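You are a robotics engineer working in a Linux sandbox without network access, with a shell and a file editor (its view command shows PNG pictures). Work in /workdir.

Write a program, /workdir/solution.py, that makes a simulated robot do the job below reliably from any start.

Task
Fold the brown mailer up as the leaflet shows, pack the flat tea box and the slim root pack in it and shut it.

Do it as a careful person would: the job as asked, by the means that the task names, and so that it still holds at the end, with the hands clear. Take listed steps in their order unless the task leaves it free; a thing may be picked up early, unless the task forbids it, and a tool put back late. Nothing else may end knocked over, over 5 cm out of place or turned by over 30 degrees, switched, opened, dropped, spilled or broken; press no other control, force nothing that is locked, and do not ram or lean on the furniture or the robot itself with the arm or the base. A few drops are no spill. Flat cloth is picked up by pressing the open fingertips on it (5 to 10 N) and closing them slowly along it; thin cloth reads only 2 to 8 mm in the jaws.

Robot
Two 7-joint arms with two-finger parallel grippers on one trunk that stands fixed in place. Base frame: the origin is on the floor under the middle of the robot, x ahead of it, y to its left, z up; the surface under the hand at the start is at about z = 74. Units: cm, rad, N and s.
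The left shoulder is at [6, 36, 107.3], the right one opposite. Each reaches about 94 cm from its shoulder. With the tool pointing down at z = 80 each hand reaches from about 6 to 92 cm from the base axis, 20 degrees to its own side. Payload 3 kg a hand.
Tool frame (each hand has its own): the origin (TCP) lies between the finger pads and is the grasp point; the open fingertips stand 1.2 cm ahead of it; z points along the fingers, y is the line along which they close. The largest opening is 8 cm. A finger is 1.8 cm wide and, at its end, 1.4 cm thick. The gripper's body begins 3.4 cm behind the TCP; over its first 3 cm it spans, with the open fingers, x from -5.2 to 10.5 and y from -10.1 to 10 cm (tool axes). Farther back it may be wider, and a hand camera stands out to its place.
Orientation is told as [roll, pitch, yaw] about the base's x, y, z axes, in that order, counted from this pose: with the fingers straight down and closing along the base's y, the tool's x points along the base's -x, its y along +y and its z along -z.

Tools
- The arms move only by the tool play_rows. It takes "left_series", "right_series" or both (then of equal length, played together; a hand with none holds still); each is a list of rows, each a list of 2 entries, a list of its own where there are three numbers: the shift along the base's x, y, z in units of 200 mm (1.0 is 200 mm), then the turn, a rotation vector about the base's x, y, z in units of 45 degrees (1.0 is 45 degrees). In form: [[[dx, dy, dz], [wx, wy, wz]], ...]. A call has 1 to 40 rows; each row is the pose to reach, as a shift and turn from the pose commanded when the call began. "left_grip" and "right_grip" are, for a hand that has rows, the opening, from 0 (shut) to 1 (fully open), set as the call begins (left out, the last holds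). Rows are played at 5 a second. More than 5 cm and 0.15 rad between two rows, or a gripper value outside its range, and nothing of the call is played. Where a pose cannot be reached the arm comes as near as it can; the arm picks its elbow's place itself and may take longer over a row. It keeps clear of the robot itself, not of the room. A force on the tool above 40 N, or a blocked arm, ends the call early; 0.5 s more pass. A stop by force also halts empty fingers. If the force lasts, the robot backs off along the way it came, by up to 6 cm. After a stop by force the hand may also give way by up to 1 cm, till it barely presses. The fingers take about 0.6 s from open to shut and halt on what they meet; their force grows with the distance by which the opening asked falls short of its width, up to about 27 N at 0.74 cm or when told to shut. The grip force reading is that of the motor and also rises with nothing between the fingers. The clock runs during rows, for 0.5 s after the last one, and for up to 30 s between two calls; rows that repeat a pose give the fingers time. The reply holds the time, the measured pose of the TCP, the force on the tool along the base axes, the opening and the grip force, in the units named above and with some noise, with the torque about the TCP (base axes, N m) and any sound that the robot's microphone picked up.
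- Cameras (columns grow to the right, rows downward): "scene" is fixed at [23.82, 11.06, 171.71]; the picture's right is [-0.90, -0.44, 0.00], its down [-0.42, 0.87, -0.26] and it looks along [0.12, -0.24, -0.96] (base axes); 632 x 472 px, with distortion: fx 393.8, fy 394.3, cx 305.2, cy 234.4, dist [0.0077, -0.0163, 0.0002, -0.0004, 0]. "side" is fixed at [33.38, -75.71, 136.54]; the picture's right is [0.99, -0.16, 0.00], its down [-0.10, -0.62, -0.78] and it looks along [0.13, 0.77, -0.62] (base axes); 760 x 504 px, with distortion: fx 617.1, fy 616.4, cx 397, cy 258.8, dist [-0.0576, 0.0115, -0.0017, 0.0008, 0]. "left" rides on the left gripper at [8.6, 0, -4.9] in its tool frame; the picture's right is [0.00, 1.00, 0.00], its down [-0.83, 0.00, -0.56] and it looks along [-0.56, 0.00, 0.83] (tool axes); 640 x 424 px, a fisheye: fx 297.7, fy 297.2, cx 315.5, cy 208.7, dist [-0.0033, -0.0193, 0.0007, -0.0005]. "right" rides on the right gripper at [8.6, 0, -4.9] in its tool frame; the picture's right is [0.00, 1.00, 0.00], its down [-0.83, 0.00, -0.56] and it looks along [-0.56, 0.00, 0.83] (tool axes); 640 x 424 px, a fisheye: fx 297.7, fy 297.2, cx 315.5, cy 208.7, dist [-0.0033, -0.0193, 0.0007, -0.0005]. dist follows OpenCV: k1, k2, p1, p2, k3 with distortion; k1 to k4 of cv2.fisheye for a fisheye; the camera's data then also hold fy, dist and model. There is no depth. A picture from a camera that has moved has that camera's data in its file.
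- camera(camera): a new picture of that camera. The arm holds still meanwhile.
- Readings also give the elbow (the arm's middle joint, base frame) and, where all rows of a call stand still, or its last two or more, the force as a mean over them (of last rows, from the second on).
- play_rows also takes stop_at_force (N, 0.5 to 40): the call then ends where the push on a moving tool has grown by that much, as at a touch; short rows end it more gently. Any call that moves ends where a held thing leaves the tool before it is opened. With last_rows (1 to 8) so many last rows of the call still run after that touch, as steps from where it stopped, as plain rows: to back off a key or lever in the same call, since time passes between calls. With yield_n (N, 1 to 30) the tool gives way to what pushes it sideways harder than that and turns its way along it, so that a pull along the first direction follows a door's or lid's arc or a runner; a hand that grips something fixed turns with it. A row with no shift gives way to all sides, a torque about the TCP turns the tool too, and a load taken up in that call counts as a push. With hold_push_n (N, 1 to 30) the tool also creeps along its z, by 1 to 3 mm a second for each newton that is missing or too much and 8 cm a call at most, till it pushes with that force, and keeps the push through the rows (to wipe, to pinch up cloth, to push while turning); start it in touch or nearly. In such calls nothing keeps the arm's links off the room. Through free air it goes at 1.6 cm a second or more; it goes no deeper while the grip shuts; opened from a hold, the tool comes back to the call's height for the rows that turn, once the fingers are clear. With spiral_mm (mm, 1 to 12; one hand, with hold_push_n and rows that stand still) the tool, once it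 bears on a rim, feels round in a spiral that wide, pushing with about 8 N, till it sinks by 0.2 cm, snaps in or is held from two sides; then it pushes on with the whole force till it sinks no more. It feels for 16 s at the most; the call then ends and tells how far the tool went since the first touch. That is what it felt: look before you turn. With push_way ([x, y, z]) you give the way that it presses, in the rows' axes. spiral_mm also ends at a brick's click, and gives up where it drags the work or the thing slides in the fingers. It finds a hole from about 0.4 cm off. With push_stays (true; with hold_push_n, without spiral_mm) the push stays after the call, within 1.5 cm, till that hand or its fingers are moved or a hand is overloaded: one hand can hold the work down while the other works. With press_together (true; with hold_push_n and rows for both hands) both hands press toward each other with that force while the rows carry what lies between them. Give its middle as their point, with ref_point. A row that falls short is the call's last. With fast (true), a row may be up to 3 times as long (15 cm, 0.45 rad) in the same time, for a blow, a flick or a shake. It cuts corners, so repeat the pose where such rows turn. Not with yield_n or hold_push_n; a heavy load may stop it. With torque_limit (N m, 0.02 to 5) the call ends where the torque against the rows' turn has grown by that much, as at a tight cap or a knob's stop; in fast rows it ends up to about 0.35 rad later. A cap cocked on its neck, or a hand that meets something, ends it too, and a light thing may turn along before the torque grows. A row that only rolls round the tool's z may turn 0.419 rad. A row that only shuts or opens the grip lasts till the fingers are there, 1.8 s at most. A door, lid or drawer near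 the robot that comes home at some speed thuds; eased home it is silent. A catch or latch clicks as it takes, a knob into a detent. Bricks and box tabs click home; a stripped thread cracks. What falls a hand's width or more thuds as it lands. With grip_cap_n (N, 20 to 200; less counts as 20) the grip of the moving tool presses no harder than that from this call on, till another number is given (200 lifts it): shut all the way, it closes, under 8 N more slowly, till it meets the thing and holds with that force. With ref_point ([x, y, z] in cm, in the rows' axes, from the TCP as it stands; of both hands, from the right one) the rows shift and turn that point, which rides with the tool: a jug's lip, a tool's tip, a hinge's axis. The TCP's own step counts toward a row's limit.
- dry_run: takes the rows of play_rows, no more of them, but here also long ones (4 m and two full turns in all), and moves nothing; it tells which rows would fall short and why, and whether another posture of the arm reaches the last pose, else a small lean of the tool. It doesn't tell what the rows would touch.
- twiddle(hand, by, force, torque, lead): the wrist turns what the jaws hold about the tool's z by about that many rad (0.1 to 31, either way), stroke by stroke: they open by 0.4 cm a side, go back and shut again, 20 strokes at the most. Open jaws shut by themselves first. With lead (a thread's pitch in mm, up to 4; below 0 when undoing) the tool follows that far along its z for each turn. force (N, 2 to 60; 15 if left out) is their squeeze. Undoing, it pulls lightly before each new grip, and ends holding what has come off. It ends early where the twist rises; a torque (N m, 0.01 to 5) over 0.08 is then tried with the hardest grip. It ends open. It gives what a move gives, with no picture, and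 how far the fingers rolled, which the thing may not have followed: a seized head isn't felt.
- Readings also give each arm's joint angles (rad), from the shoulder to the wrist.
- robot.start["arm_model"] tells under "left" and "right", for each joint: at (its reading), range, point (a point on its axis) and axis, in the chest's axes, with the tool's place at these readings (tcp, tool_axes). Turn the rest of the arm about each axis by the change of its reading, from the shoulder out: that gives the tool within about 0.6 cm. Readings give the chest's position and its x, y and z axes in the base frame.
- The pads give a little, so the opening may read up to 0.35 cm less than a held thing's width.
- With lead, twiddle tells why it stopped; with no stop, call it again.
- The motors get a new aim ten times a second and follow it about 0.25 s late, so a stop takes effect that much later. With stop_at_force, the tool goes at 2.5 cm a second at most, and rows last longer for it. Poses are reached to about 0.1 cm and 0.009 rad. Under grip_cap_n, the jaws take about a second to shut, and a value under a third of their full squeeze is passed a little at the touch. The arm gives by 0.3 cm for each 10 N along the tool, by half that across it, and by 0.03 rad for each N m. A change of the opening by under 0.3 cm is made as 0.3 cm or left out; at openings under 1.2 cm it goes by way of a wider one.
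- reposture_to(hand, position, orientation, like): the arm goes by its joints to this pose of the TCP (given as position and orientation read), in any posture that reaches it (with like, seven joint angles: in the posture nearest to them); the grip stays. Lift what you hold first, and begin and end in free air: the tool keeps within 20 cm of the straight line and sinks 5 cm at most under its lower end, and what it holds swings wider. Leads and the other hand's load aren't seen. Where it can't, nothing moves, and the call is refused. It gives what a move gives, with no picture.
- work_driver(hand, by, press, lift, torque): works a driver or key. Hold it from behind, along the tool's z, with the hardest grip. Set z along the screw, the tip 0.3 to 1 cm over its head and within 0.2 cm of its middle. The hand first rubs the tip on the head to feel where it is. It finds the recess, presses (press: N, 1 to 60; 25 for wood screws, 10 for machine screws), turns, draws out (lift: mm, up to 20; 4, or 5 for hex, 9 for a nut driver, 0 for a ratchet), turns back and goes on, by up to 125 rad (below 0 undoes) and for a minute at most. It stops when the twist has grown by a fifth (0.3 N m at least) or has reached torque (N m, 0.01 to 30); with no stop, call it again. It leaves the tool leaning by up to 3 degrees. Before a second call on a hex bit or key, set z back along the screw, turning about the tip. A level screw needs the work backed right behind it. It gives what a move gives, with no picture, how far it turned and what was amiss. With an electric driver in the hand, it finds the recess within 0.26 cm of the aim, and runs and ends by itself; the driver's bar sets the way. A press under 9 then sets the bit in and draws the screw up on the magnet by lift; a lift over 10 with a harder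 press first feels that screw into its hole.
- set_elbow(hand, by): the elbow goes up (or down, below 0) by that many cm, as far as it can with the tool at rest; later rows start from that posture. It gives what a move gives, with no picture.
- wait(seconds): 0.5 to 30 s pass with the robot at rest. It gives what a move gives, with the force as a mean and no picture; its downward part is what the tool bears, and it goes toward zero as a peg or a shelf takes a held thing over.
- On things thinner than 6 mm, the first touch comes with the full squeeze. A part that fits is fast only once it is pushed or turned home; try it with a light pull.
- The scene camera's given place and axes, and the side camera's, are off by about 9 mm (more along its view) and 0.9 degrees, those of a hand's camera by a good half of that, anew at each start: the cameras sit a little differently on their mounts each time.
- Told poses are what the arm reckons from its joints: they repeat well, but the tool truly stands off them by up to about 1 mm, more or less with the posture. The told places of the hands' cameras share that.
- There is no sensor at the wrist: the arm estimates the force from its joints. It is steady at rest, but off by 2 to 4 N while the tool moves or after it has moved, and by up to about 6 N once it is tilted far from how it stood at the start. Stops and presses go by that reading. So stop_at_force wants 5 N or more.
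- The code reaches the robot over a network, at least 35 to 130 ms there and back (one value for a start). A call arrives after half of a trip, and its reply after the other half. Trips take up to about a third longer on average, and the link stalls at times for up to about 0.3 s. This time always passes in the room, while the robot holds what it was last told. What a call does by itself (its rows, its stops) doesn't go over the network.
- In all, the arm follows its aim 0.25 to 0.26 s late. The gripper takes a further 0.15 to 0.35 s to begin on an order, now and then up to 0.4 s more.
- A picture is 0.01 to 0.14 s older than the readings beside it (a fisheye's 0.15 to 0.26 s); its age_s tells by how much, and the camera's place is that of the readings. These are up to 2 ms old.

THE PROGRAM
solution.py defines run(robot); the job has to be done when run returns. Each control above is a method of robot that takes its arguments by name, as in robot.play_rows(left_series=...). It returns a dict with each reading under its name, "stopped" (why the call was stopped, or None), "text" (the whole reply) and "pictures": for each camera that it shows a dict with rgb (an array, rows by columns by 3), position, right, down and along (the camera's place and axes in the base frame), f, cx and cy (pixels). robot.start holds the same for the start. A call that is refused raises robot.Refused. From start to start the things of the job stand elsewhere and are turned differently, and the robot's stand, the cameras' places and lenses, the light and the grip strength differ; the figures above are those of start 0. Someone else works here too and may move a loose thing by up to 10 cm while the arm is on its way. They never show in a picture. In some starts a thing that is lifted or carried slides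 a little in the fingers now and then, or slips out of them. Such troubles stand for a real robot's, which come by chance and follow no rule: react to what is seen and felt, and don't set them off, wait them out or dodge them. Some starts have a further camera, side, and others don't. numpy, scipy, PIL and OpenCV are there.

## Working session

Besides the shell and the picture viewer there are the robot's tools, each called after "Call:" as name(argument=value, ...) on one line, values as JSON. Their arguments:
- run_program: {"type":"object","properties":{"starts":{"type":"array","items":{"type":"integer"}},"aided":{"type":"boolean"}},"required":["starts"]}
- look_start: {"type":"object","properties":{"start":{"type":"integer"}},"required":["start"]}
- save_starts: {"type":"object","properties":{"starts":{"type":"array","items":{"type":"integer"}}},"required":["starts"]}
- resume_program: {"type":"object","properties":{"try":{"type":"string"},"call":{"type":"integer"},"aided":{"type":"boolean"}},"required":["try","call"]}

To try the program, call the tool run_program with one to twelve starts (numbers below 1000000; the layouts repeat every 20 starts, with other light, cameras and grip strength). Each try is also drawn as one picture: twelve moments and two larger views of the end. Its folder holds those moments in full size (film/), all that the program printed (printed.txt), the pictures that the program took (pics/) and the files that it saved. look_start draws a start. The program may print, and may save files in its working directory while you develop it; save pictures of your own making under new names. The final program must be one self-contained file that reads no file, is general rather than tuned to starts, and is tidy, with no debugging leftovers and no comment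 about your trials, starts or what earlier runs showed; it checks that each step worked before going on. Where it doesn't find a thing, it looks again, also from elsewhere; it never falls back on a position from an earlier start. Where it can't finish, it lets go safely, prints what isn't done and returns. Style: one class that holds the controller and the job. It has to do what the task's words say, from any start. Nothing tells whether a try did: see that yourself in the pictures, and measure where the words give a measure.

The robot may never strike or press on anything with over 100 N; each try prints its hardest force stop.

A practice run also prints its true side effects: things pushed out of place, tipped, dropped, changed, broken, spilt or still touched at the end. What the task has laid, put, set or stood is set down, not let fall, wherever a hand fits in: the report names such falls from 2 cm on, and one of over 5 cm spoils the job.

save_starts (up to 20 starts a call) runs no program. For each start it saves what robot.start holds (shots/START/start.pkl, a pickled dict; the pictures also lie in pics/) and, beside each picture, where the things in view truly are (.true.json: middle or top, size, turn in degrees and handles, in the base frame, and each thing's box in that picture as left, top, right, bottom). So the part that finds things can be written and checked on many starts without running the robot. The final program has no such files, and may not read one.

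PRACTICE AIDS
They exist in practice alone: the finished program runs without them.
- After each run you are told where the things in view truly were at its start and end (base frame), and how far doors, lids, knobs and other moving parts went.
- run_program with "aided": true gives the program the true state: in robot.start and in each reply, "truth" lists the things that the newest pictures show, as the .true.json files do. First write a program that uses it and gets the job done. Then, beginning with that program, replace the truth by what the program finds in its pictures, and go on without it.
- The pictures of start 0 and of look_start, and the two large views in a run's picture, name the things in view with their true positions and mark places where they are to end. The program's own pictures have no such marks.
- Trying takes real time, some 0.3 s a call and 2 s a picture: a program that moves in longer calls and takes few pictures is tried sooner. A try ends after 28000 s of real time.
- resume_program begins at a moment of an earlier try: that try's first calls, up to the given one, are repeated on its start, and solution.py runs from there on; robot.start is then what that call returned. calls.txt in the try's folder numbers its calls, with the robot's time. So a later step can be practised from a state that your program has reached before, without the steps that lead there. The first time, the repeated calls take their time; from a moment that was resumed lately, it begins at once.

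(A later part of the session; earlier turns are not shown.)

Call:
run_program(starts=[72,74,62,51,61,65,60,66,69,77])

```text
start 72: the program ran to its end; ended at 900 s after 408 calls; force stops 0; side effects: none; picture: runs/091_start72/film.png
truly, at the start (base frame, cm): brown mailer middle [45.7, -14.4, 74.1], turned -129.0 degrees; flat tea box middle [42.8, -36.9, 74.8], turned 176.0 degrees; brown mailer inside top [46.0, -14.7, 74.3], turned -129.0 degrees; slim root pack middle [58.4, 11.7, 74.8], turned 59.0 degrees; brown mailer right lid wing middle [51.8, -30.5, 74.1], turned to 0.0 degrees (shut 90.0, open 0.0); muslin middle [57.3, -51.7, 75.8], its own corners [[66.4, -53.9, 74.5], [63.0, -46.9, 74.1], [50.0, -44.5, 74.1], [53.2, -61.1, 74.1]], 23% lying open; brown mailer right back ear middle [45.5, -26.4, 74.1], turned to 0.0 degrees (shut 90.0, open 0.0); brown mailer tuck flap middle [62.7, -28.0, 74.1], turned to -0.0 degrees (shut 90.0, open 0.0); brown mailer lid middle [57.3, -23.7, 74.1], turned to -0.0 degrees (shut 90.0, open 0.0); brown mailer right inner wall middle [35.1, -27.7, 74.1], turned to -0.0 degrees (shut 90.0, open 0.0); brown mailer right wall top middle [37.0, -25.2, 74.1], turned to -0.0 degrees (shut 90.0, open 0.0); brown mailer right outer wall middle [39.0, -22.8, 74.1], turned to -0.0 degrees (shut 90.0, open 0.0); brown mailer back wall middle [51.6, -19.1, 74.1], turned to -0.0 degrees (shut 90.0, open 0.0); brown mailer left inner wall middle [56.3, -1.1, 74.1], turned to -0.0 degrees (shut 90.0, open 0.0); brown mailer left lid wing middle [62.7, -16.8, 74.1], turned to 0.0 degrees (shut 90.0, open 0.0); brown mailer right front ear middle [34.0, -17.2, 74.1], turned to -0.0 degrees (shut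 90.0, open 0.0)
truly, at the end (base frame, cm): brown mailer middle [45.9, -1.0, 74.1], turned -95.0 degrees; flat tea box middle [46.1, -1.0, 75.1], turned -95.0 degrees; brown mailer inside top [46.3, -1.0, 74.3], turned -95.0 degrees; slim root pack middle [46.1, -1.5, 76.8], turned 85.0 degrees; folded yellow t-shirt middle [62.1, 47.9, 76.9], turned -95.0 degrees; muslin middle [57.3, -51.7, 75.8], its own corners [[66.4, -53.9, 74.5], [63.0, -46.9, 74.1], [50.0, -44.5, 74.1], [53.2, -61.1, 74.1]], 23% lying open; folded yellow t-shirt middle [63.9, 48.3, 74.9], turned -97.0 degrees; brown mailer right wall top middle [45.2, -8.5, 79.9], turned to 90.4 degrees (shut 90.0, open 0.0); brown mailer right outer wall middle [45.2, -8.8, 77.0], turned to 89.5 degrees (shut 90.0, open 0.0); brown mailer right back ear middle [47.8, -8.7, 76.8], turned to 89.4 degrees (shut 90.0, open 0.0); brown mailer left wall top middle [46.6, 6.5, 79.8], turned to 94.0 degrees (shut 90.0, open 0.0); brown mailer right inner wall middle [45.3, -8.1, 77.1], turned to 88.9 degrees (shut 90.0, open 0.0); brown mailer right lid wing middle [45.5, -7.7, 77.6], turned to 91.2 degrees (shut 90.0, open 0.0); brown mailer right front ear middle [42.6, -8.3, 76.9], turned to 89.4 degrees (shut 90.0, open 0.0); basket middle [41.7, -71.2, 76.5], turned -96.0 degrees; brown mailer left outer wall middle [46.6, 6.8, 77.0], turned to 89.5 degrees (shut 90.0, open 0.0)
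truly, parts that move: brown mailer right lid wing turns from 90 (shut) to 0 (open) degrees: 0 at the start, 0 to 161.3 on the way, 91.2 at the end; brown mailer right back ear turns from 90 (shut) to 0 (open) degrees: 0 at the start, -9.4 to 139.5 on the way, 89.4 at the end; brown mailer tuck flap turns from 90 (shut) to 0 (open) degrees: -0 at the start, -0 to 126.3 on the way, 88 at the end; brown mailer lid turns from 90 (shut) to 0 (open) degrees: -0 at the start, -123.4 to 91.5 on the way, 91.5 at the end; brown mailer right inner wall turns from 90 (shut) to 0 (open) degrees: -0 at the start, -0 to 110.7 on the way, 88.9 at the end; brown mailer right wall top turns from 90 (shut) to 0 (open) degrees: -0 at the start, -2.9 to 97.9 on the way, 90.4 at the end; brown mailer right outer wall turns from 90 (shut) to 0 (open) degrees: -0 at the start, -0 to 90.4 on the way, 89.5 at the end; brown mailer back wall turns from 90 (shut) to 0 (open) degrees: -0 at the start, -7.4 to 139.2 on the way, 91.2 at the end
pack the root pack: it is not to be seen
The mailer is folded, packed and shut.

start 74: the program ran to its end; ended at 759 s after 352 calls; force stops 0; side effects: none; picture: runs/091_start74/film.png
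truly, at the start (base frame, cm): brown mailer middle [44.5, -4.6, 74.1], turned -162.0 degrees; flat tea box middle [35.3, -33.4, 74.8], turned -31.0 degrees; brown mailer inside top [44.6, -5.0, 74.3], turned -162.0 degrees; slim root pack middle [41.2, 25.3, 74.8], turned -9.0 degrees; brown mailer left front ear middle [51.3, 5.3, 74.1], turned to -0.0 degrees (shut 90.0, open 0.0); leaflet middle [73.8, 2.2, 87.3], turned -77.0 degrees; brown mailer left wall top middle [57.7, -0.3, 74.1], turned to -0.0 degrees (shut 90.0, open 0.0); brown mailer front wall middle [42.2, 2.5, 74.1], turned to 0.0 degrees (shut 90.0, open 0.0); brown mailer left inner wall middle [60.7, 0.6, 74.1], turned to -0.0 degrees (shut 90.0, open 0.0); brown mailer left outer wall middle [54.7, -1.3, 74.1], turned to -0.0 degrees (shut 90.0, open 0.0); brown mailer tuck flap middle [51.3, -25.3, 74.1], turned to -0.0 degrees (shut 90.0, open 0.0); muslin middle [51.0, -44.6, 75.8], its own corners [[60.2, -46.0, 74.5], [56.2, -39.3, 74.1], [43.1, -38.1, 74.1], [47.8, -54.3, 74.1]], 23% lying open; brown mailer left back ear middle [55.8, -8.7, 74.1], turned to 0.0 degrees (shut 90.0, open 0.0); brown mailer right lid wing middle [40.8, -21.4, 74.1], turned to 0.0 degrees (shut 90.0, open 0.0); brown mailer lid middle [49.1, -18.7, 74.1], turned to -0.0 degrees (shut 90.0, open 0.0); brown mailer right front ear middle [33.2, -0.6, 74.1], turned to -0.0 degrees (shut 90.0, open 0.0)
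truly, at the end (base frame, cm): brown mailer middle [45.5, -12.1, 74.1], turned -90.0 degrees; flat tea box middle [45.6, -12.4, 75.1], turned -91.0 degrees; brown mailer inside top [45.9, -12.1, 74.3], turned -90.0 degrees; slim root pack middle [45.8, -12.4, 76.8], turned -90.0 degrees; muslin middle [51.0, -44.6, 75.7], its own corners [[60.2, -45.9, 74.4], [56.2, -39.3, 74.1], [43.5, -37.0, 74.2], [47.8, -54.3, 74.1]], 23% lying open; folded yellow t-shirt middle [46.5, 55.1, 76.9], turned -89.0 degrees; brown mailer right wall top middle [45.5, -19.7, 79.8], turned to 90.6 degrees (shut 90.0, open 0.0); folded yellow t-shirt middle [48.2, 55.6, 74.9], turned -92.0 degrees; brown mailer right outer wall middle [45.5, -20.0, 77.0], turned to 89.5 degrees (shut 90.0, open 0.0); brown mailer right back ear middle [48.1, -19.6, 76.8], turned to 89.4 degrees (shut 90.0, open 0.0); brown mailer right lid wing middle [45.6, -18.7, 77.6], turned to 92.6 degrees (shut 90.0, open 0.0); brown mailer right inner wall middle [45.5, -19.3, 77.1], turned to 88.7 degrees (shut 90.0, open 0.0); brown mailer right front ear middle [42.8, -19.6, 76.9], turned to 89.4 degrees (shut 90.0, open 0.0); brown mailer lid middle [45.5, -12.1, 79.6], turned to 91.5 degrees (shut 90.0, open 0.0); brown mailer back wall middle [50.1, -12.1, 77.0], turned to 91.3 degrees (shut 90.0, open 0.0); steel platter middle [54.8, -65.6, 75.2], turned -90.0 degrees
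truly, parts that move: brown mailer left front ear turns from 90 (shut) to 0 (open) degrees: -0 at the start, -10.3 to 154.6 on the way, 89.4 at the end; brown mailer left wall top turns from 90 (shut) to 0 (open) degrees: -0 at the start, -3.2 to 99.2 on the way, 94.3 at the end; brown mailer front wall turns from 90 (shut) to 0 (open) degrees: 0 at the start, 0 to 139.7 on the way, 89.1 at the end; brown mailer left inner wall turns from 90 (shut) to 0 (open) degrees: -0 at the start, -0 to 107.9 on the way, 85 at the end; brown mailer left outer wall turns from 90 (shut) to 0 (open) degrees: -0 at the start, -0 to 90.5 on the way, 89.5 at the end; brown mailer tuck flap turns from 90 (shut) to 0 (open) degrees: -0 at the start, -0 to 127.6 on the way, 88 at the end; brown mailer left back ear turns from 90 (shut) to 0 (open) degrees: 0 at the start, -10.6 to 156.9 on the way, 89.4 at the end; brown mailer right lid wing turns from 90 (shut) to 0 (open) degrees: 0 at the start, 0 to 160.3 on the way, 92.6 at the end
The mailer is folded, packed and shut.

start 62: the program ran to its end; ended at 803 s after 366 calls; force stops 0; side effects: none; picture: runs/091_start62/film.png
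truly, at the start (base frame, cm): brown mailer middle [48.1, -16.5, 74.1], turned -141.0 degrees; flat tea box middle [44.0, -39.9, 74.8], turned 117.0 degrees; brown mailer inside top [48.3, -16.8, 74.3], turned -141.0 degrees; slim root pack middle [48.6, 15.6, 74.8], turned 154.0 degrees; brown mailer left inner wall middle [61.2, -5.7, 74.1], turned to -0.0 degrees (shut 90.0, open 0.0); brown mailer left front ear middle [50.8, -4.8, 74.1], turned to -0.0 degrees (shut 90.0, open 0.0); brown mailer left wall top middle [58.8, -7.7, 74.1], turned to -0.0 degrees (shut 90.0, open 0.0); brown mailer right lid wing middle [50.7, -33.5, 74.1], turned to 0.0 degrees (shut 90.0, open 0.0); brown mailer left outer wall middle [56.4, -9.7, 74.1], turned to -0.0 degrees (shut 90.0, open 0.0); muslin middle [59.8, -51.7, 75.8], its own corners [[68.9, -53.5, 74.5], [65.2, -46.6, 74.1], [52.2, -44.7, 74.1], [56.1, -61.2, 74.1]], 23% lying open; brown mailer right back ear middle [45.4, -28.2, 74.1], turned to 0.0 degrees (shut 90.0, open 0.0); brown mailer tuck flap middle [61.9, -33.3, 74.1], turned to -0.0 degrees (shut 90.0, open 0.0); brown mailer lid middle [57.5, -28.0, 74.1], turned to -0.0 degrees (shut 90.0, open 0.0); brown mailer left back ear middle [60.1, -16.1, 74.1], turned to 0.0 degrees (shut 90.0, open 0.0); brown mailer front wall middle [43.4, -10.7, 74.1], turned to 0.0 degrees (shut 90.0, open 0.0); brown mailer back wall middle [52.8, -22.3, 74.1], turned to -0.0 degrees (shut 90.0, open 0.0)
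truly, at the end (base frame, cm): brown mailer middle [46.4, -0.6, 74.1], turned -94.0 degrees; flat tea box middle [46.5, -0.4, 75.1], turned 85.0 degrees; brown mailer inside top [46.8, -0.6, 74.3], turned -94.0 degrees; slim root pack middle [46.7, -0.9, 76.8], turned 86.0 degrees; folded yellow t-shirt middle [60.6, 48.1, 76.9], turned -92.0 degrees; muslin middle [59.8, -51.7, 75.8], its own corners [[68.9, -53.5, 74.5], [65.2, -46.6, 74.1], [52.2, -44.7, 74.1], [56.1, -61.2, 74.1]], 23% lying open; folded yellow t-shirt middle [62.4, 48.5, 74.9], turned -95.0 degrees; brown mailer right wall top middle [45.8, -8.1, 79.8], turned to 90.6 degrees (shut 90.0, open 0.0); brown mailer left wall top middle [47.0, 6.9, 79.8], turned to 94.8 degrees (shut 90.0, open 0.0); brown mailer right outer wall middle [45.8, -8.4, 77.0], turned to 89.5 degrees (shut 90.0, open 0.0); brown mailer right back ear middle [48.4, -8.3, 76.8], turned to 89.4 degrees (shut 90.0, open 0.0); brown mailer right inner wall middle [45.9, -7.7, 77.1], turned to 88.7 degrees (shut 90.0, open 0.0); brown mailer right lid wing middle [46.0, -7.2, 77.6], turned to 92.6 degrees (shut 90.0, open 0.0); brown mailer right front ear middle [43.1, -7.9, 76.9], turned to 89.4 degrees (shut 90.0, open 0.0); brown mailer left outer wall middle [47.0, 7.3, 77.0], turned to 89.5 degrees (shut 90.0, open 0.0); basket middle [45.0, -71.8, 76.5], turned -93.0 degrees
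truly, parts that move: brown mailer left inner wall turns from 90 (shut) to 0 (open) degrees: -0 at the start, -0.4 to 107.1 on the way, 84.5 at the end; brown mailer left front ear turns from 90 (shut) to 0 (open) degrees: -0 at the start, -4.9 to 154.8 on the way, 89.4 at the end; brown mailer left wall top turns from 90 (shut) to 0 (open) degrees: -0 at the start, -3.1 to 99.2 on the way, 94.8 at the end; brown mailer right lid wing turns from 90 (shut) to 0 (open) degrees: 0 at the start, 0 to 160.9 on the way, 92.6 at the end; brown mailer left outer wall turns from 90 (shut) to 0 (open) degrees: -0 at the start, -0 to 90.5 on the way, 89.5 at the end; brown mailer right back ear turns from 90 (shut) to 0 (open) degrees: 0 at the start, -9.4 to 139.3 on the way, 89.4 at the end; brown mailer tuck flap turns from 90 (shut) to 0 (open) degrees: -0 at the start, -0 to 127.3 on the way, 88 at the end; brown mailer lid turns from 90 (shut) to 0 (open) degrees: -0 at the start, -123.2 to 91.5 on the way, 91.5 at the end
The mailer is folded, packed and shut.

start 51: the program ran to its end; ended at 764 s after 364 calls; force stops 0; side effects: none; picture: runs/091_start51/film.png
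truly, at the start (base frame, cm): brown mailer middle [47.0, -12.2, 74.1], turned -71.0 degrees; flat tea box middle [44.9, -36.4, 74.8], turned -132.0 degrees; brown mailer inside top [47.4, -12.0, 74.3], turned -71.0 degrees; slim root pack middle [45.3, 15.3, 74.8], turned -14.0 degrees; brown mailer right inner wall middle [52.6, -28.2, 74.1], turned to -0.0 degrees (shut 90.0, open 0.0); brown mailer right wall top middle [51.6, -25.3, 74.1], turned to -0.0 degrees (shut 90.0, open 0.0); muslin middle [58.8, -47.5, 75.8], its own corners [[68.0, -48.8, 74.5], [64.0, -42.1, 74.1], [50.8, -40.9, 74.1], [55.6, -57.2, 74.1]], 23% lying open; brown mailer right outer wall middle [50.6, -22.3, 74.1], turned to -0.0 degrees (shut 90.0, open 0.0); brown mailer right front ear middle [43.2, -23.6, 74.1], turned to -0.0 degrees (shut 90.0, open 0.0); brown mailer right back ear middle [57.1, -18.7, 74.1], turned to 0.0 degrees (shut 90.0, open 0.0); brown mailer left lid wing middle [58.1, 1.0, 74.1], turned to 0.0 degrees (shut 90.0, open 0.0); brown mailer front wall middle [40.0, -14.6, 74.1], turned to 0.0 degrees (shut 90.0, open 0.0); brown mailer right lid wing middle [63.9, -15.5, 74.1], turned to 0.0 degrees (shut 90.0, open 0.0); brown mailer left back ear middle [50.8, -0.8, 74.1], turned to 0.0 degrees (shut 90.0, open 0.0); brown mailer left inner wall middle [41.4, 3.9, 74.1], turned to -0.0 degrees (shut 90.0, open 0.0); brown mailer back wall middle [54.1, -9.7, 74.1], turned to -0.0 degrees (shut 90.0, open 0.0)
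truly, at the end (base frame, cm): brown mailer middle [46.3, -0.1, 74.2], turned -89.0 degrees; flat tea box middle [46.2, -0.3, 75.2], turned -88.0 degrees; brown mailer inside top [46.7, -0.1, 74.3], turned -89.0 degrees; slim root pack middle [46.6, -0.2, 76.9], turned -87.0 degrees; folded yellow t-shirt middle [54.1, 52.2, 76.9], turned -89.0 degrees; muslin middle [58.8, -47.5, 75.8], its own corners [[68.0, -48.8, 74.5], [64.0, -42.1, 74.1], [50.8, -40.9, 74.1], [55.6, -57.2, 74.1]], 23% lying open; folded yellow t-shirt middle [55.9, 52.7, 74.9], turned -92.0 degrees; basket middle [45.1, -68.4, 76.5], turned -90.0 degrees; brown mailer right wall top middle [46.4, -7.6, 79.8], turned to 94.8 degrees (shut 90.0, open 0.0); brown mailer left wall top middle [46.1, 7.4, 79.9], turned to 90.5 degrees (shut 90.0, open 0.0); brown mailer right outer wall middle [46.4, -7.9, 77.0], turned to 89.5 degrees (shut 90.0, open 0.0); brown mailer left outer wall middle [46.1, 7.8, 77.0], turned to 89.5 degrees (shut 90.0, open 0.0); brown mailer right front ear middle [43.8, -7.7, 76.9], turned to 89.4 degrees (shut 90.0, open 0.0); brown mailer right back ear middle [49.0, -7.5, 76.8], turned to 89.4 degrees (shut 90.0, open 0.0); brown mailer right inner wall middle [46.4, -7.2, 77.0], turned to 84.4 degrees (shut 90.0, open 0.0); brown mailer left back ear middle [48.7, 7.5, 76.8], turned to 89.4 degrees (shut 90.0, open 0.0)
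truly, parts that move: brown mailer right inner wall turns from 90 (shut) to 0 (open) degrees: -0 at the start, -0 to 108.8 on the way, 84.4 at the end; brown mailer right wall top turns from 90 (shut) to 0 (open) degrees: -0 at the start, -2.6 to 98.9 on the way, 94.8 at the end; brown mailer right outer wall turns from 90 (shut) to 0 (open) degrees: -0 at the start, -0 to 90.4 on the way, 89.5 at the end; brown mailer right front ear turns from 90 (shut) to 0 (open) degrees: -0 at the start, -8.4 to 153.3 on the way, 89.4 at the end; brown mailer right back ear turns from 90 (shut) to 0 (open) degrees: 0 at the start, -7.6 to 141.6 on the way, 89.4 at the end; brown mailer left lid wing turns from 90 (shut) to 0 (open) degrees: 0 at the start, -1.5 to 160.2 on the way, 92.3 at the end; brown mailer front wall turns from 90 (shut) to 0 (open) degrees: 0 at the start, 0 to 138.8 on the way, 89.3 at the end; brown mailer right lid wing turns from 90 (shut) to 0 (open) degrees: 0 at the start, 0 to 160.8 on the way, 92.8 at the end
The mailer is folded, packed and shut.

start 61: the program ran to its end; ended at 761 s after 355 calls; force stops 0; side effects: none; picture: runs/091_start61/film.png
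truly, at the start (base frame, cm): brown mailer middle [54.1, -4.2, 74.1], turned -86.0 degrees; flat tea box middle [42.6, -28.9, 74.8], turned 18.0 degrees; brown mailer inside top [54.5, -4.2, 74.3], turned -86.0 degrees; slim root pack middle [42.1, 28.0, 74.8], turned 52.0 degrees; brown mailer right inner wall middle [55.3, -21.2, 74.1], turned to -0.0 degrees (shut 90.0, open 0.0); brown mailer right wall top middle [55.1, -18.1, 74.1], turned to -0.0 degrees (shut 90.0, open 0.0); brown mailer right front ear middle [47.4, -14.2, 74.1], turned to -0.0 degrees (shut 90.0, open 0.0); brown mailer right outer wall middle [54.8, -14.9, 74.1], turned to -0.0 degrees (shut 90.0, open 0.0); muslin middle [64.6, -37.4, 75.8], its own corners [[73.9, -37.7, 74.5], [69.1, -31.5, 74.1], [55.9, -31.9, 74.1], [62.6, -47.5, 74.1]], 23% lying open; brown mailer left inner wall middle [52.9, 12.7, 74.1], turned to -0.0 degrees (shut 90.0, open 0.0); brown mailer left wall top middle [53.1, 9.6, 74.1], turned to -0.0 degrees (shut 90.0, open 0.0); brown mailer left back ear middle [60.7, 5.7, 74.1], turned to 0.0 degrees (shut 90.0, open 0.0); brown mailer right back ear middle [62.1, -13.2, 74.1], turned to 0.0 degrees (shut 90.0, open 0.0); brown mailer left lid wing middle [68.2, 5.5, 74.1], turned to 0.0 degrees (shut 90.0, open 0.0); brown mailer left outer wall middle [53.3, 6.4, 74.1], turned to -0.0 degrees (shut 90.0, open 0.0); brown mailer front wall middle [46.6, -4.8, 74.1], turned to 0.0 degrees (shut 90.0, open 0.0)
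truly, at the end (base frame, cm): brown mailer middle [46.4, 0.6, 74.1], turned -83.0 degrees; flat tea box middle [46.5, 0.6, 75.1], turned 97.0 degrees; brown mailer inside top [46.8, 0.7, 74.3], turned -83.0 degrees; slim root pack middle [46.7, 0.5, 76.8], turned 97.0 degrees; muslin middle [64.6, -37.4, 75.8], its own corners [[73.9, -37.7, 74.5], [69.1, -31.5, 74.1], [55.9, -31.9, 74.1], [62.6, -47.5, 74.1]], 23% lying open; folded yellow t-shirt middle [47.9, 60.9, 76.9], turned -82.0 degrees; basket middle [53.6, -59.8, 76.5], turned -83.0 degrees; folded yellow t-shirt middle [49.5, 61.6, 74.9], turned -85.0 degrees; brown mailer left wall top middle [45.5, 8.1, 79.8], turned to 90.6 degrees (shut 90.0, open 0.0); brown mailer right wall top middle [47.4, -6.8, 79.9], turned to 90.4 degrees (shut 90.0, open 0.0); steel platter middle [71.0, -57.8, 75.2], turned -83.0 degrees; brown mailer left outer wall middle [45.4, 8.4, 77.0], turned to 89.5 degrees (shut 90.0, open 0.0); brown mailer left back ear middle [48.0, 8.4, 76.8], turned to 89.4 degrees (shut 90.0, open 0.0); brown mailer left inner wall middle [45.5, 7.7, 77.1], turned to 88.6 degrees (shut 90.0, open 0.0); brown mailer left lid wing middle [45.7, 7.2, 77.6], turned to 91.9 degrees (shut 90.0, open 0.0); brown mailer left front ear middle [42.8, 7.7, 76.9], turned to 89.4 degrees (shut 90.0, open 0.0)
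truly, parts that move: brown mailer right inner wall turns from 90 (shut) to 0 (open) degrees: -0 at the start, -0 to 111.1 on the way, 88.9 at the end; brown mailer right wall top turns from 90 (shut) to 0 (open) degrees: -0 at the start, -2.3 to 98.6 on the way, 90.4 at the end; brown mailer right front ear turns from 90 (shut) to 0 (open) degrees: -0 at the start, -7.1 to 153.8 on the way, 89.4 at the end; brown mailer right outer wall turns from 90 (shut) to 0 (open) degrees: -0 at the start, -0 to 90.5 on the way, 89.5 at the end; brown mailer left inner wall turns from 90 (shut) to 0 (open) degrees: -0 at the start, -0 to 107.9 on the way, 88.6 at the end; brown mailer left wall top turns from 90 (shut) to 0 (open) degrees: -0 at the start, -3.4 to 99.2 on the way, 90.6 at the end; brown mailer left back ear turns from 90 (shut) to 0 (open) degrees: 0 at the start, -9.5 to 159.9 on the way, 89.4 at the end; brown mailer right back ear turns from 90 (shut) to 0 (open) degrees: 0 at the start, -9.5 to 138.2 on the way, 89.4 at the end
The mailer is folded, packed and shut.

start 65: the program ran to its end; ended at 773 s after 353 calls; force stops 0; side effects: none; picture: runs/091_start65/film.png
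truly, at the start (base frame, cm): brown mailer middle [53.1, -9.5, 74.1], turned -103.0 degrees; flat tea box middle [56.3, -37.3, 74.8], turned 169.0 degrees; brown mailer inside top [53.5, -9.6, 74.3], turned -103.0 degrees; slim root pack middle [55.3, 18.7, 74.8], turned -57.0 degrees; brown mailer left front ear middle [48.1, 1.4, 74.1], turned to -0.0 degrees (shut 90.0, open 0.0); brown mailer left inner wall middle [56.9, 7.0, 74.1], turned to -0.0 degrees (shut 90.0, open 0.0); brown mailer left wall top middle [56.2, 4.0, 74.1], turned to -0.0 degrees (shut 90.0, open 0.0); brown mailer left outer wall middle [55.5, 0.9, 74.1], turned to -0.0 degrees (shut 90.0, open 0.0); brown mailer front wall middle [45.8, -7.9, 74.1], turned to 0.0 degrees (shut 90.0, open 0.0); brown mailer left back ear middle [62.4, -1.9, 74.1], turned to 0.0 degrees (shut 90.0, open 0.0); brown mailer right inner wall middle [49.2, -26.1, 74.1], turned to -0.0 degrees (shut 90.0, open 0.0); muslin middle [62.8, -51.1, 75.8], its own corners [[72.0, -52.9, 74.5], [68.3, -46.0, 74.1], [55.2, -44.2, 74.1], [59.2, -60.6, 74.1]], 23% lying open; brown mailer back wall middle [60.4, -11.2, 74.1], turned to -0.0 degrees (shut 90.0, open 0.0); brown mailer right wall top middle [49.9, -23.1, 74.1], turned to -0.0 degrees (shut 90.0, open 0.0); brown mailer left lid wing middle [69.5, -4.3, 74.1], turned to 0.0 degrees (shut 90.0, open 0.0); brown mailer right outer wall middle [50.7, -20.0, 74.1], turned to -0.0 degrees (shut 90.0, open 0.0)
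truly, at the end (base frame, cm): brown mailer middle [47.8, -4.4, 74.1], turned -93.0 degrees; flat tea box middle [47.9, -4.3, 75.1], turned 86.0 degrees; brown mailer inside top [48.2, -4.4, 74.3], turned -93.0 degrees; slim root pack middle [48.1, -4.4, 76.8], turned -93.0 degrees; folded yellow t-shirt middle [62.9, 48.7, 76.9], turned -92.0 degrees; muslin middle [62.8, -51.1, 75.8], its own corners [[72.0, -52.9, 74.5], [68.3, -46.0, 74.1], [55.2, -44.2, 74.1], [59.2, -60.6, 74.1]], 23% lying open; folded yellow t-shirt middle [64.6, 49.1, 74.9], turned -94.0 degrees; brown mailer right wall top middle [47.4, -11.9, 79.9], turned to 89.9 degrees (shut 90.0, open 0.0); brown mailer right outer wall middle [47.4, -12.2, 77.0], turned to 89.5 degrees (shut 90.0, open 0.0); brown mailer right back ear middle [50.0, -12.0, 76.8], turned to 89.4 degrees (shut 90.0, open 0.0); brown mailer right inner wall middle [47.5, -11.5, 77.1], turned to 89.4 degrees (shut 90.0, open 0.0); brown mailer right front ear middle [44.8, -11.7, 76.9], turned to 89.4 degrees (shut 90.0, open 0.0); brown mailer right lid wing middle [47.6, -11.0, 77.6], turned to 93.1 degrees (shut 90.0, open 0.0); basket middle [48.2, -71.3, 76.5], turned -93.0 degrees; brown mailer lid middle [47.9, -4.4, 79.6], turned to 91.5 degrees (shut 90.0, open 0.0); brown mailer left wall top middle [48.2, 3.1, 79.9], turned to 90.2 degrees (shut 90.0, open 0.0)
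truly, parts that move: brown mailer left front ear turns from 90 (shut) to 0 (open) degrees: -0 at the start, -4 to 149.8 on the way, 89.4 at the end; brown mailer left inner wall turns from 90 (shut) to 0 (open) degrees: -0 at the start, -0 to 110 on the way, 89.1 at the end; brown mailer left wall top turns from 90 (shut) to 0 (open) degrees: -0 at the start, -2.9 to 99.3 on the way, 90.2 at the end; brown mailer left outer wall turns from 90 (shut) to 0 (open) degrees: -0 at the start, -0 to 90.4 on the way, 89.5 at the end; brown mailer front wall turns from 90 (shut) to 0 (open) degrees: 0 at the start, 0 to 136.6 on the way, 89.1 at the end; brown mailer left back ear turns from 90 (shut) to 0 (open) degrees: 0 at the start, -9.9 to 154.7 on the way, 89.4 at the end; brown mailer right inner wall turns from 90 (shut) to 0 (open) degrees: -0 at the start, -0 to 109.7 on the way, 89.4 at the end; brown mailer back wall turns from 90 (shut) to 0 (open) degrees: -0 at the start, -7.5 to 139.5 on the way, 91.3 at the end
The mailer is folded, packed and shut.

start 60: the program ran to its end; ended at 748 s after 352 calls; force stops 0; side effects: none; picture: runs/091_start60/film.png
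truly, at the start (base frame, cm): brown mailer middle [38.0, -7.6, 74.1], turned -110.0 degrees; flat tea box middle [43.3, -32.7, 74.8], turned -162.0 degrees; brown mailer inside top [38.4, -7.7, 74.3], turned -110.0 degrees; slim root pack middle [40.9, 21.9, 74.8], turned -169.0 degrees; brown mailer left inner wall middle [43.8, 8.4, 74.1], turned to -0.0 degrees (shut 90.0, open 0.0); brown mailer left wall top middle [42.7, 5.5, 74.1], turned to -0.0 degrees (shut 90.0, open 0.0); brown mailer left outer wall middle [41.6, 2.5, 74.1], turned to -0.0 degrees (shut 90.0, open 0.0); brown mailer left back ear middle [48.1, -1.2, 74.1], turned to 0.0 degrees (shut 90.0, open 0.0); brown mailer left front ear middle [34.3, 3.8, 74.1], turned to -0.0 degrees (shut 90.0, open 0.0); brown mailer left lid wing middle [54.9, -4.4, 74.1], turned to 0.0 degrees (shut 90.0, open 0.0); brown mailer right lid wing middle [49.0, -20.9, 74.1], turned to 0.0 degrees (shut 90.0, open 0.0); brown mailer right back ear middle [41.7, -19.0, 74.1], turned to 0.0 degrees (shut 90.0, open 0.0); brown mailer back wall middle [45.1, -10.2, 74.1], turned to -0.0 degrees (shut 90.0, open 0.0); brown mailer right inner wall middle [32.2, -23.6, 74.1], turned to -0.0 degrees (shut 90.0, open 0.0); brown mailer right wall top middle [33.3, -20.7, 74.1], turned to -0.0 degrees (shut 90.0, open 0.0); brown mailer right outer wall middle [34.4, -17.7, 74.1], turned to -0.0 degrees (shut 90.0, open 0.0)
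truly, at the end (base frame, cm): brown mailer middle [47.2, -2.0, 74.1], turned -94.0 degrees; flat tea box middle [47.4, -2.2, 75.1], turned -94.0 degrees; brown mailer inside top [47.6, -2.0, 74.3], turned -94.0 degrees; slim root pack middle [47.7, -2.3, 76.8], turned -92.0 degrees; muslin middle [47.8, -47.4, 75.8], its own corners [[56.9, -49.3, 74.5], [53.3, -42.4, 74.1], [40.3, -40.4, 74.1], [44.0, -56.9, 74.1]], 23% lying open; folded yellow t-shirt middle [49.2, 52.3, 76.9], turned -93.0 degrees; folded yellow t-shirt middle [51.0, 52.7, 74.9], turned -95.0 degrees; brown mailer right wall top middle [46.7, -9.5, 79.9], turned to 89.9 degrees (shut 90.0, open 0.0); brown mailer right outer wall middle [46.7, -9.8, 77.0], turned to 89.5 degrees (shut 90.0, open 0.0); steel platter middle [50.3, -68.6, 75.2], turned -94.0 degrees; brown mailer right back ear middle [49.3, -9.7, 76.8], turned to 89.4 degrees (shut 90.0, open 0.0); brown mailer right inner wall middle [46.7, -9.1, 77.1], turned to 89.4 degrees (shut 90.0, open 0.0); brown mailer right front ear middle [44.0, -9.3, 76.9], turned to 89.4 degrees (shut 90.0, open 0.0); brown mailer right lid wing middle [46.9, -8.6, 77.6], turned to 92.1 degrees (shut 90.0, open 0.0); basket middle [32.9, -67.4, 76.5], turned -94.0 degrees; brown mailer left wall top middle [47.7, 5.5, 79.8], turned to 94.8 degrees (shut 90.0, open 0.0)
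truly, parts that move: brown mailer left inner wall turns from 90 (shut) to 0 (open) degrees: -0 at the start, -0 to 108.9 on the way, 84.5 at the end; brown mailer left wall top turns from 90 (shut) to 0 (open) degrees: -0 at the start, -3.3 to 99.3 on the way, 94.8 at the end; brown mailer left outer wall turns from 90 (shut) to 0 (open) degrees: -0 at the start, -0 to 90.4 on the way, 89.5 at the end; brown mailer left back ear turns from 90 (shut) to 0 (open) degrees: 0 at the start, -9.5 to 156.6 on the way, 89.4 at the end; brown mailer left front ear turns from 90 (shut) to 0 (open) degrees: -0 at the start, -10.3 to 152.3 on the way, 89.4 at the end; brown mailer left lid wing turns from 90 (shut) to 0 (open) degrees: 0 at the start, -1.5 to 161.4 on the way, 93.3 at the end; brown mailer right lid wing turns from 90 (shut) to 0 (open) degrees: 0 at the start, 0 to 161 on the way, 92.1 at the end; brown mailer right back ear turns from 90 (shut) to 0 (open) degrees: 0 at the start, -9.5 to 140.2 on the way, 89.4 at the end
The mailer is folded, packed and shut.

start 66: the program ran to its end; ended at 764 s after 355 calls; force stops 0; side effects: none; picture: runs/091_start66/film.png
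truly, at the start (base frame, cm): brown mailer middle [39.9, 6.3, 74.1], turned -73.0 degrees; flat tea box middle [41.6, -23.1, 74.8], turned 170.0 degrees; brown mailer inside top [40.3, 6.4, 74.3], turned -73.0 degrees; slim root pack middle [31.0, 31.3, 74.8], turned -119.0 degrees; brown mailer right inner wall middle [44.9, -9.9, 74.1], turned to -0.0 degrees (shut 90.0, open 0.0); leaflet middle [76.1, 2.5, 87.3], turned -77.0 degrees; brown mailer right wall top middle [44.0, -7.0, 74.1], turned to -0.0 degrees (shut 90.0, open 0.0); brown mailer right back ear middle [49.7, -0.6, 74.1], turned to 0.0 degrees (shut 90.0, open 0.0); brown mailer right lid wing middle [56.6, 2.3, 74.1], turned to 0.0 degrees (shut 90.0, open 0.0); brown mailer right outer wall middle [43.0, -3.9, 74.1], turned to -0.0 degrees (shut 90.0, open 0.0); muslin middle [50.6, -37.8, 75.8], its own corners [[59.9, -38.9, 74.5], [55.6, -32.3, 74.1], [42.4, -31.6, 74.1], [47.7, -47.6, 74.1]], 23% lying open; brown mailer right front ear middle [35.7, -5.0, 74.1], turned to -0.0 degrees (shut 90.0, open 0.0); brown mailer left lid wing middle [51.4, 19.0, 74.1], turned to 0.0 degrees (shut 90.0, open 0.0); brown mailer back wall middle [47.1, 8.5, 74.1], turned to -0.0 degrees (shut 90.0, open 0.0); brown mailer lid middle [54.1, 10.7, 74.1], turned to -0.0 degrees (shut 90.0, open 0.0); brown mailer tuck flap middle [60.7, 12.7, 74.1], turned to -0.0 degrees (shut 90.0, open 0.0)
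truly, at the end (base frame, cm): brown mailer middle [44.9, 1.5, 74.1], turned -87.0 degrees; flat tea box middle [44.8, 1.2, 75.1], turned 92.0 degrees; brown mailer inside top [45.3, 1.5, 74.3], turned -87.0 degrees; slim root pack middle [45.1, 1.9, 76.8], turned -87.0 degrees; muslin middle [50.6, -37.8, 75.8], its own corners [[59.9, -38.9, 74.5], [55.6, -32.3, 74.1], [42.4, -31.6, 74.1], [47.7, -47.6, 74.1]], 23% lying open; folded yellow t-shirt middle [42.6, 61.6, 76.9], turned -87.0 degrees; steel platter middle [55.1, -58.7, 75.2], turned -88.0 degrees; basket middle [37.6, -59.2, 76.5], turned -88.0 degrees; folded yellow t-shirt middle [44.3, 62.2, 74.9], turned -90.0 degrees; brown mailer left wall top middle [44.5, 9.0, 79.9], turned to 90.1 degrees (shut 90.0, open 0.0); brown mailer left outer wall middle [44.5, 9.4, 77.0], turned to 89.5 degrees (shut 90.0, open 0.0); brown mailer left back ear middle [47.1, 9.1, 76.8], turned to 89.4 degrees (shut 90.0, open 0.0); brown mailer left inner wall middle [44.5, 8.6, 77.1], turned to 89.2 degrees (shut 90.0, open 0.0); brown mailer left lid wing middle [44.7, 8.2, 77.6], turned to 90.9 degrees (shut 90.0, open 0.0); brown mailer left front ear middle [41.8, 8.9, 76.9], turned to 89.4 degrees (shut 90.0, open 0.0); brown mailer right wall top middle [45.2, -6.0, 79.9], turned to 90.4 degrees (shut 90.0, open 0.0)
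truly, parts that move: brown mailer right inner wall turns from 90 (shut) to 0 (open) degrees: -0 at the start, -0 to 109.2 on the way, 88.9 at the end; brown mailer right wall top turns from 90 (shut) to 0 (open) degrees: -0 at the start, -3.1 to 99.1 on the way, 90.4 at the end; brown mailer right back ear turns from 90 (shut) to 0 (open) degrees: 0 at the start, -9.7 to 154.8 on the way, 89.4 at the end; brown mailer right lid wing turns from 90 (shut) to 0 (open) degrees: 0 at the start, -1.5 to 160.6 on the way, 92.7 at the end; brown mailer right outer wall turns from 90 (shut) to 0 (open) degrees: -0 at the start, -0 to 90.4 on the way, 89.5 at the end; brown mailer right front ear turns from 90 (shut) to 0 (open) degrees: -0 at the start, -7.9 to 153.4 on the way, 89.4 at the end; brown mailer left lid wing turns from 90 (shut) to 0 (open) degrees: 0 at the start, 0 to 161.1 on the way, 90.9 at the end; brown mailer back wall turns from 90 (shut) to 0 (open) degrees: -0 at the start, -6.8 to 139.4 on the way, 91.3 at the end
The mailer is folded, packed and shut.

start 69: the program ran to its end; ended at 787 s after 352 calls; force stops 0; side effects: none; picture: runs/091_start69/film.png
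truly, at the start (base frame, cm): brown mailer middle [37.5, 3.2, 74.1], turned -119.0 degrees; flat tea box middle [33.0, -25.6, 74.8], turned 7.0 degrees; brown mailer inside top [37.8, 3.0, 74.3], turned -119.0 degrees; slim root pack middle [34.5, 26.5, 74.8], turned 161.0 degrees; leaflet middle [78.5, 3.6, 87.3], turned -107.0 degrees; brown mailer left inner wall middle [45.6, 18.1, 74.1], turned to -0.0 degrees (shut 90.0, open 0.0); brown mailer left wall top middle [44.1, 15.4, 74.1], turned to -0.0 degrees (shut 90.0, open 0.0); brown mailer left back ear middle [48.5, 8.0, 74.1], turned to 0.0 degrees (shut 90.0, open 0.0); brown mailer left lid wing middle [54.7, 3.8, 74.1], turned to 0.0 degrees (shut 90.0, open 0.0); brown mailer left outer wall middle [42.6, 12.6, 74.1], turned to -0.0 degrees (shut 90.0, open 0.0); brown mailer tuck flap middle [56.6, -7.3, 74.1], turned to -0.0 degrees (shut 90.0, open 0.0); brown mailer right lid wing middle [46.3, -11.6, 74.1], turned to 0.0 degrees (shut 90.0, open 0.0); muslin middle [45.7, -40.3, 75.8], its own corners [[54.7, -42.6, 74.5], [51.4, -35.5, 74.1], [38.4, -33.1, 74.1], [41.6, -49.7, 74.1]], 23% lying open; brown mailer left front ear middle [35.6, 15.0, 74.1], turned to -0.0 degrees (shut 90.0, open 0.0); brown mailer lid middle [50.5, -3.9, 74.1], turned to -0.0 degrees (shut 90.0, open 0.0); brown mailer back wall middle [44.1, -0.4, 74.1], turned to -0.0 degrees (shut 90.0, open 0.0)
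truly, at the end (base frame, cm): brown mailer middle [44.7, 0.4, 74.1], turned -96.0 degrees; flat tea box middle [44.8, 0.9, 75.1], turned 84.0 degrees; brown mailer inside top [45.1, 0.3, 74.3], turned -96.0 degrees; slim root pack middle [45.3, -0.2, 76.8], turned 87.0 degrees; muslin middle [45.7, -40.3, 75.8], its own corners [[54.7, -42.6, 74.5], [51.4, -35.5, 74.1], [38.4, -33.1, 74.1], [41.6, -49.7, 74.1]], 23% lying open; folded yellow t-shirt middle [50.8, 59.3, 76.9], turned -95.0 degrees; folded yellow t-shirt middle [52.6, 59.6, 74.9], turned -97.0 degrees; steel platter middle [47.5, -61.6, 75.2], turned -96.0 degrees; basket middle [30.1, -59.8, 76.5], turned -96.0 degrees; brown mailer left wall top middle [45.5, 7.8, 79.9], turned to 90.3 degrees (shut 90.0, open 0.0); brown mailer right wall top middle [43.9, -7.1, 79.9], turned to 89.9 degrees (shut 90.0, open 0.0); brown mailer left outer wall middle [45.5, 8.2, 77.0], turned to 89.5 degrees (shut 90.0, open 0.0); brown mailer left front ear middle [42.8, 8.1, 76.9], turned to 89.4 degrees (shut 90.0, open 0.0); brown mailer left inner wall middle [45.4, 7.5, 77.1], turned to 89.0 degrees (shut 90.0, open 0.0); brown mailer left back ear middle [48.1, 7.6, 76.8], turned to 89.4 degrees (shut 90.0, open 0.0); brown mailer left lid wing middle [45.6, 7.0, 77.6], turned to 91.2 degrees (shut 90.0, open 0.0)
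truly, parts that move: brown mailer left inner wall turns from 90 (shut) to 0 (open) degrees: -0 at the start, -0 to 110.1 on the way, 89 at the end; brown mailer left wall top turns from 90 (shut) to 0 (open) degrees: -0 at the start, -2.8 to 97.3 on the way, 90.3 at the end; brown mailer left back ear turns from 90 (shut) to 0 (open) degrees: 0 at the start, -10.7 to 140.3 on the way, 89.4 at the end; brown mailer left lid wing turns from 90 (shut) to 0 (open) degrees: 0 at the start, 0 to 161.1 on the way, 91.2 at the end; brown mailer left outer wall turns from 90 (shut) to 0 (open) degrees: -0 at the start, -0 to 90.4 on the way, 89.5 at the end; brown mailer tuck flap turns from 90 (shut) to 0 (open) degrees: -0 at the start, -0 to 127.3 on the way, 88 at the end; brown mailer right lid wing turns from 90 (shut) to 0 (open) degrees: 0 at the start, -1.5 to 160.8 on the way, 88.9 at the end; brown mailer left front ear turns from 90 (shut) to 0 (open) degrees: -0 at the start, -5.8 to 155.6 on the way, 89.4 at the end
The mailer is folded, packed and shut.

start 77: the program ran to its end; ended at 785 s after 351 calls; force stops 0; side effects: none; picture: runs/091_start77/film.png
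truly, at the start (base frame, cm): brown mailer middle [39.4, -1.7, 74.1], turned -119.0 degrees; flat tea box middle [35.3, -24.5, 74.8], turned -23.0 degrees; brown mailer inside top [39.7, -1.9, 74.3], turned -119.0 degrees; slim root pack middle [45.2, 30.1, 74.8], turned 131.0 degrees; leaflet middle [81.1, 5.4, 87.3], turned -94.0 degrees; brown mailer left inner wall middle [47.6, 13.1, 74.1], turned to -0.0 degrees (shut 90.0, open 0.0); brown mailer right lid wing middle [48.1, -16.6, 74.1], turned to 0.0 degrees (shut 90.0, open 0.0); brown mailer left wall top middle [46.1, 10.4, 74.1], turned to -0.0 degrees (shut 90.0, open 0.0); brown mailer right back ear middle [41.2, -13.6, 74.1], turned to 0.0 degrees (shut 90.0, open 0.0); muslin middle [55.3, -38.1, 75.8], its own corners [[64.6, -38.8, 74.5], [60.0, -32.4, 74.1], [46.8, -32.2, 74.1], [52.8, -48.1, 74.1]], 23% lying open; brown mailer left back ear middle [50.4, 3.0, 74.1], turned to 0.0 degrees (shut 90.0, open 0.0); brown mailer left outer wall middle [44.6, 7.6, 74.1], turned to -0.0 degrees (shut 90.0, open 0.0); brown mailer lid middle [52.3, -8.9, 74.1], turned to -0.0 degrees (shut 90.0, open 0.0); brown mailer tuck flap middle [58.4, -12.3, 74.1], turned to -0.0 degrees (shut 90.0, open 0.0); brown mailer right inner wall middle [31.1, -16.6, 74.1], turned to -0.0 degrees (shut 90.0, open 0.0); brown mailer left lid wing middle [56.6, -1.3, 74.1], turned to 0.0 degrees (shut 90.0, open 0.0)
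truly, at the end (base frame, cm): brown mailer middle [46.1, 1.2, 74.1], turned -85.0 degrees; flat tea box middle [46.1, 1.5, 75.1], turned -85.0 degrees; brown mailer inside top [46.5, 1.2, 74.3], turned -85.0 degrees; slim root pack middle [46.4, 1.2, 76.8], turned 97.0 degrees; muslin middle [55.3, -38.1, 75.8], its own corners [[64.6, -38.8, 74.5], [60.0, -32.4, 74.1], [46.8, -32.2, 74.1], [52.8, -48.1, 74.1]], 23% lying open; folded yellow t-shirt middle [43.2, 60.9, 76.9], turned -85.0 degrees; basket middle [43.2, -60.0, 76.5], turned -86.0 degrees; folded yellow t-shirt middle [44.8, 61.5, 74.9], turned -87.0 degrees; steel platter middle [60.7, -58.8, 75.2], turned -86.0 degrees; brown mailer left wall top middle [45.4, 8.7, 79.9], turned to 89.7 degrees (shut 90.0, open 0.0); brown mailer left outer wall middle [45.4, 9.0, 77.0], turned to 89.5 degrees (shut 90.0, open 0.0); brown mailer left back ear middle [48.0, 8.9, 76.8], turned to 89.4 degrees (shut 90.0, open 0.0); brown mailer left inner wall middle [45.4, 8.3, 77.1], turned to 89.6 degrees (shut 90.0, open 0.0); brown mailer right wall top middle [46.8, -6.3, 79.8], turned to 94.8 degrees (shut 90.0, open 0.0); brown mailer left lid wing middle [45.6, 7.8, 77.6], turned to 92.9 degrees (shut 90.0, open 0.0); brown mailer left front ear middle [42.7, 8.4, 76.9], turned to 89.4 degrees (shut 90.0, open 0.0)
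truly, parts that move: brown mailer left inner wall turns from 90 (shut) to 0 (open) degrees: -0 at the start, -0 to 108.8 on the way, 89.6 at the end; brown mailer right lid wing turns from 90 (shut) to 0 (open) degrees: 0 at the start, 0 to 161.8 on the way, 93.5 at the end; brown mailer left wall top turns from 90 (shut) to 0 (open) degrees: -0 at the start, -2.4 to 98.9 on the way, 89.7 at the end; brown mailer right back ear turns from 90 (shut) to 0 (open) degrees: 0 at the start, -11.3 to 140.9 on the way, 89.4 at the end; brown mailer left back ear turns from 90 (shut) to 0 (open) degrees: 0 at the start, -11.3 to 154.6 on the way, 89.4 at the end; brown mailer left outer wall turns from 90 (shut) to 0 (open) degrees: -0 at the start, -0 to 90.4 on the way, 89.5 at the end; brown mailer lid turns from 90 (shut) to 0 (open) degrees: -0 at the start, -123.8 to 91.5 on the way, 91.5 at the end; brown mailer tuck flap turns from 90 (shut) to 0 (open) degrees: -0 at the start, -0 to 127 on the way, 88 at the end
The mailer is folded, packed and shut.
```

```bash
cd /workdir && cp solution.py solution_091.py && cat dev/lf7.py && python3 dev/lf7.py 091; for s in 72 74 62 51 61 65 60 66 69 77; do echo "== $s"; cat runs/091_start$s/printed.txt; done; ls runs/091_start72
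```

```text
"""shift of everything around between first and last scene picture"""
exec(open('/workdir/dev/off.py').read())
ims=[]
for r in sorted(glob.glob(f'/workdir/runs/{sys.argv[1]}*')):
    F=sorted(glob.glob(r+'/pics/*_scene.png')); a,b=(np.float32(Image.open(f).convert('RGB')) for f in (F[1],F[-1]))
    im=np.dstack([a.mean(2),b.mean(2),b.mean(2)]); im=cv2.resize(im,(420,314),interpolation=cv2.INTER_AREA); cv2.putText(im,r[-2:],(5,20),0,.7,(255,255,0),2); ims.append(im)
show(ims,4)
== 72
pack the root pack: it is not to be seen
The mailer is folded, packed and shut.
== 74
The mailer is folded, packed and shut.
== 62
The mailer is folded, packed and shut.
== 51
The mailer is folded, packed and shut.
== 61
The mailer is folded, packed and shut.
== 65
The mailer is folded, packed and shut.
== 60
The mailer is folded, packed and shut.
== 66
The mailer is folded, packed and shut.
== 69
The mailer is folded, packed and shut.
== 77
The mailer is folded, packed and shut.
calls.txt
film
film.png
pics
printed.txt
solution.py
```

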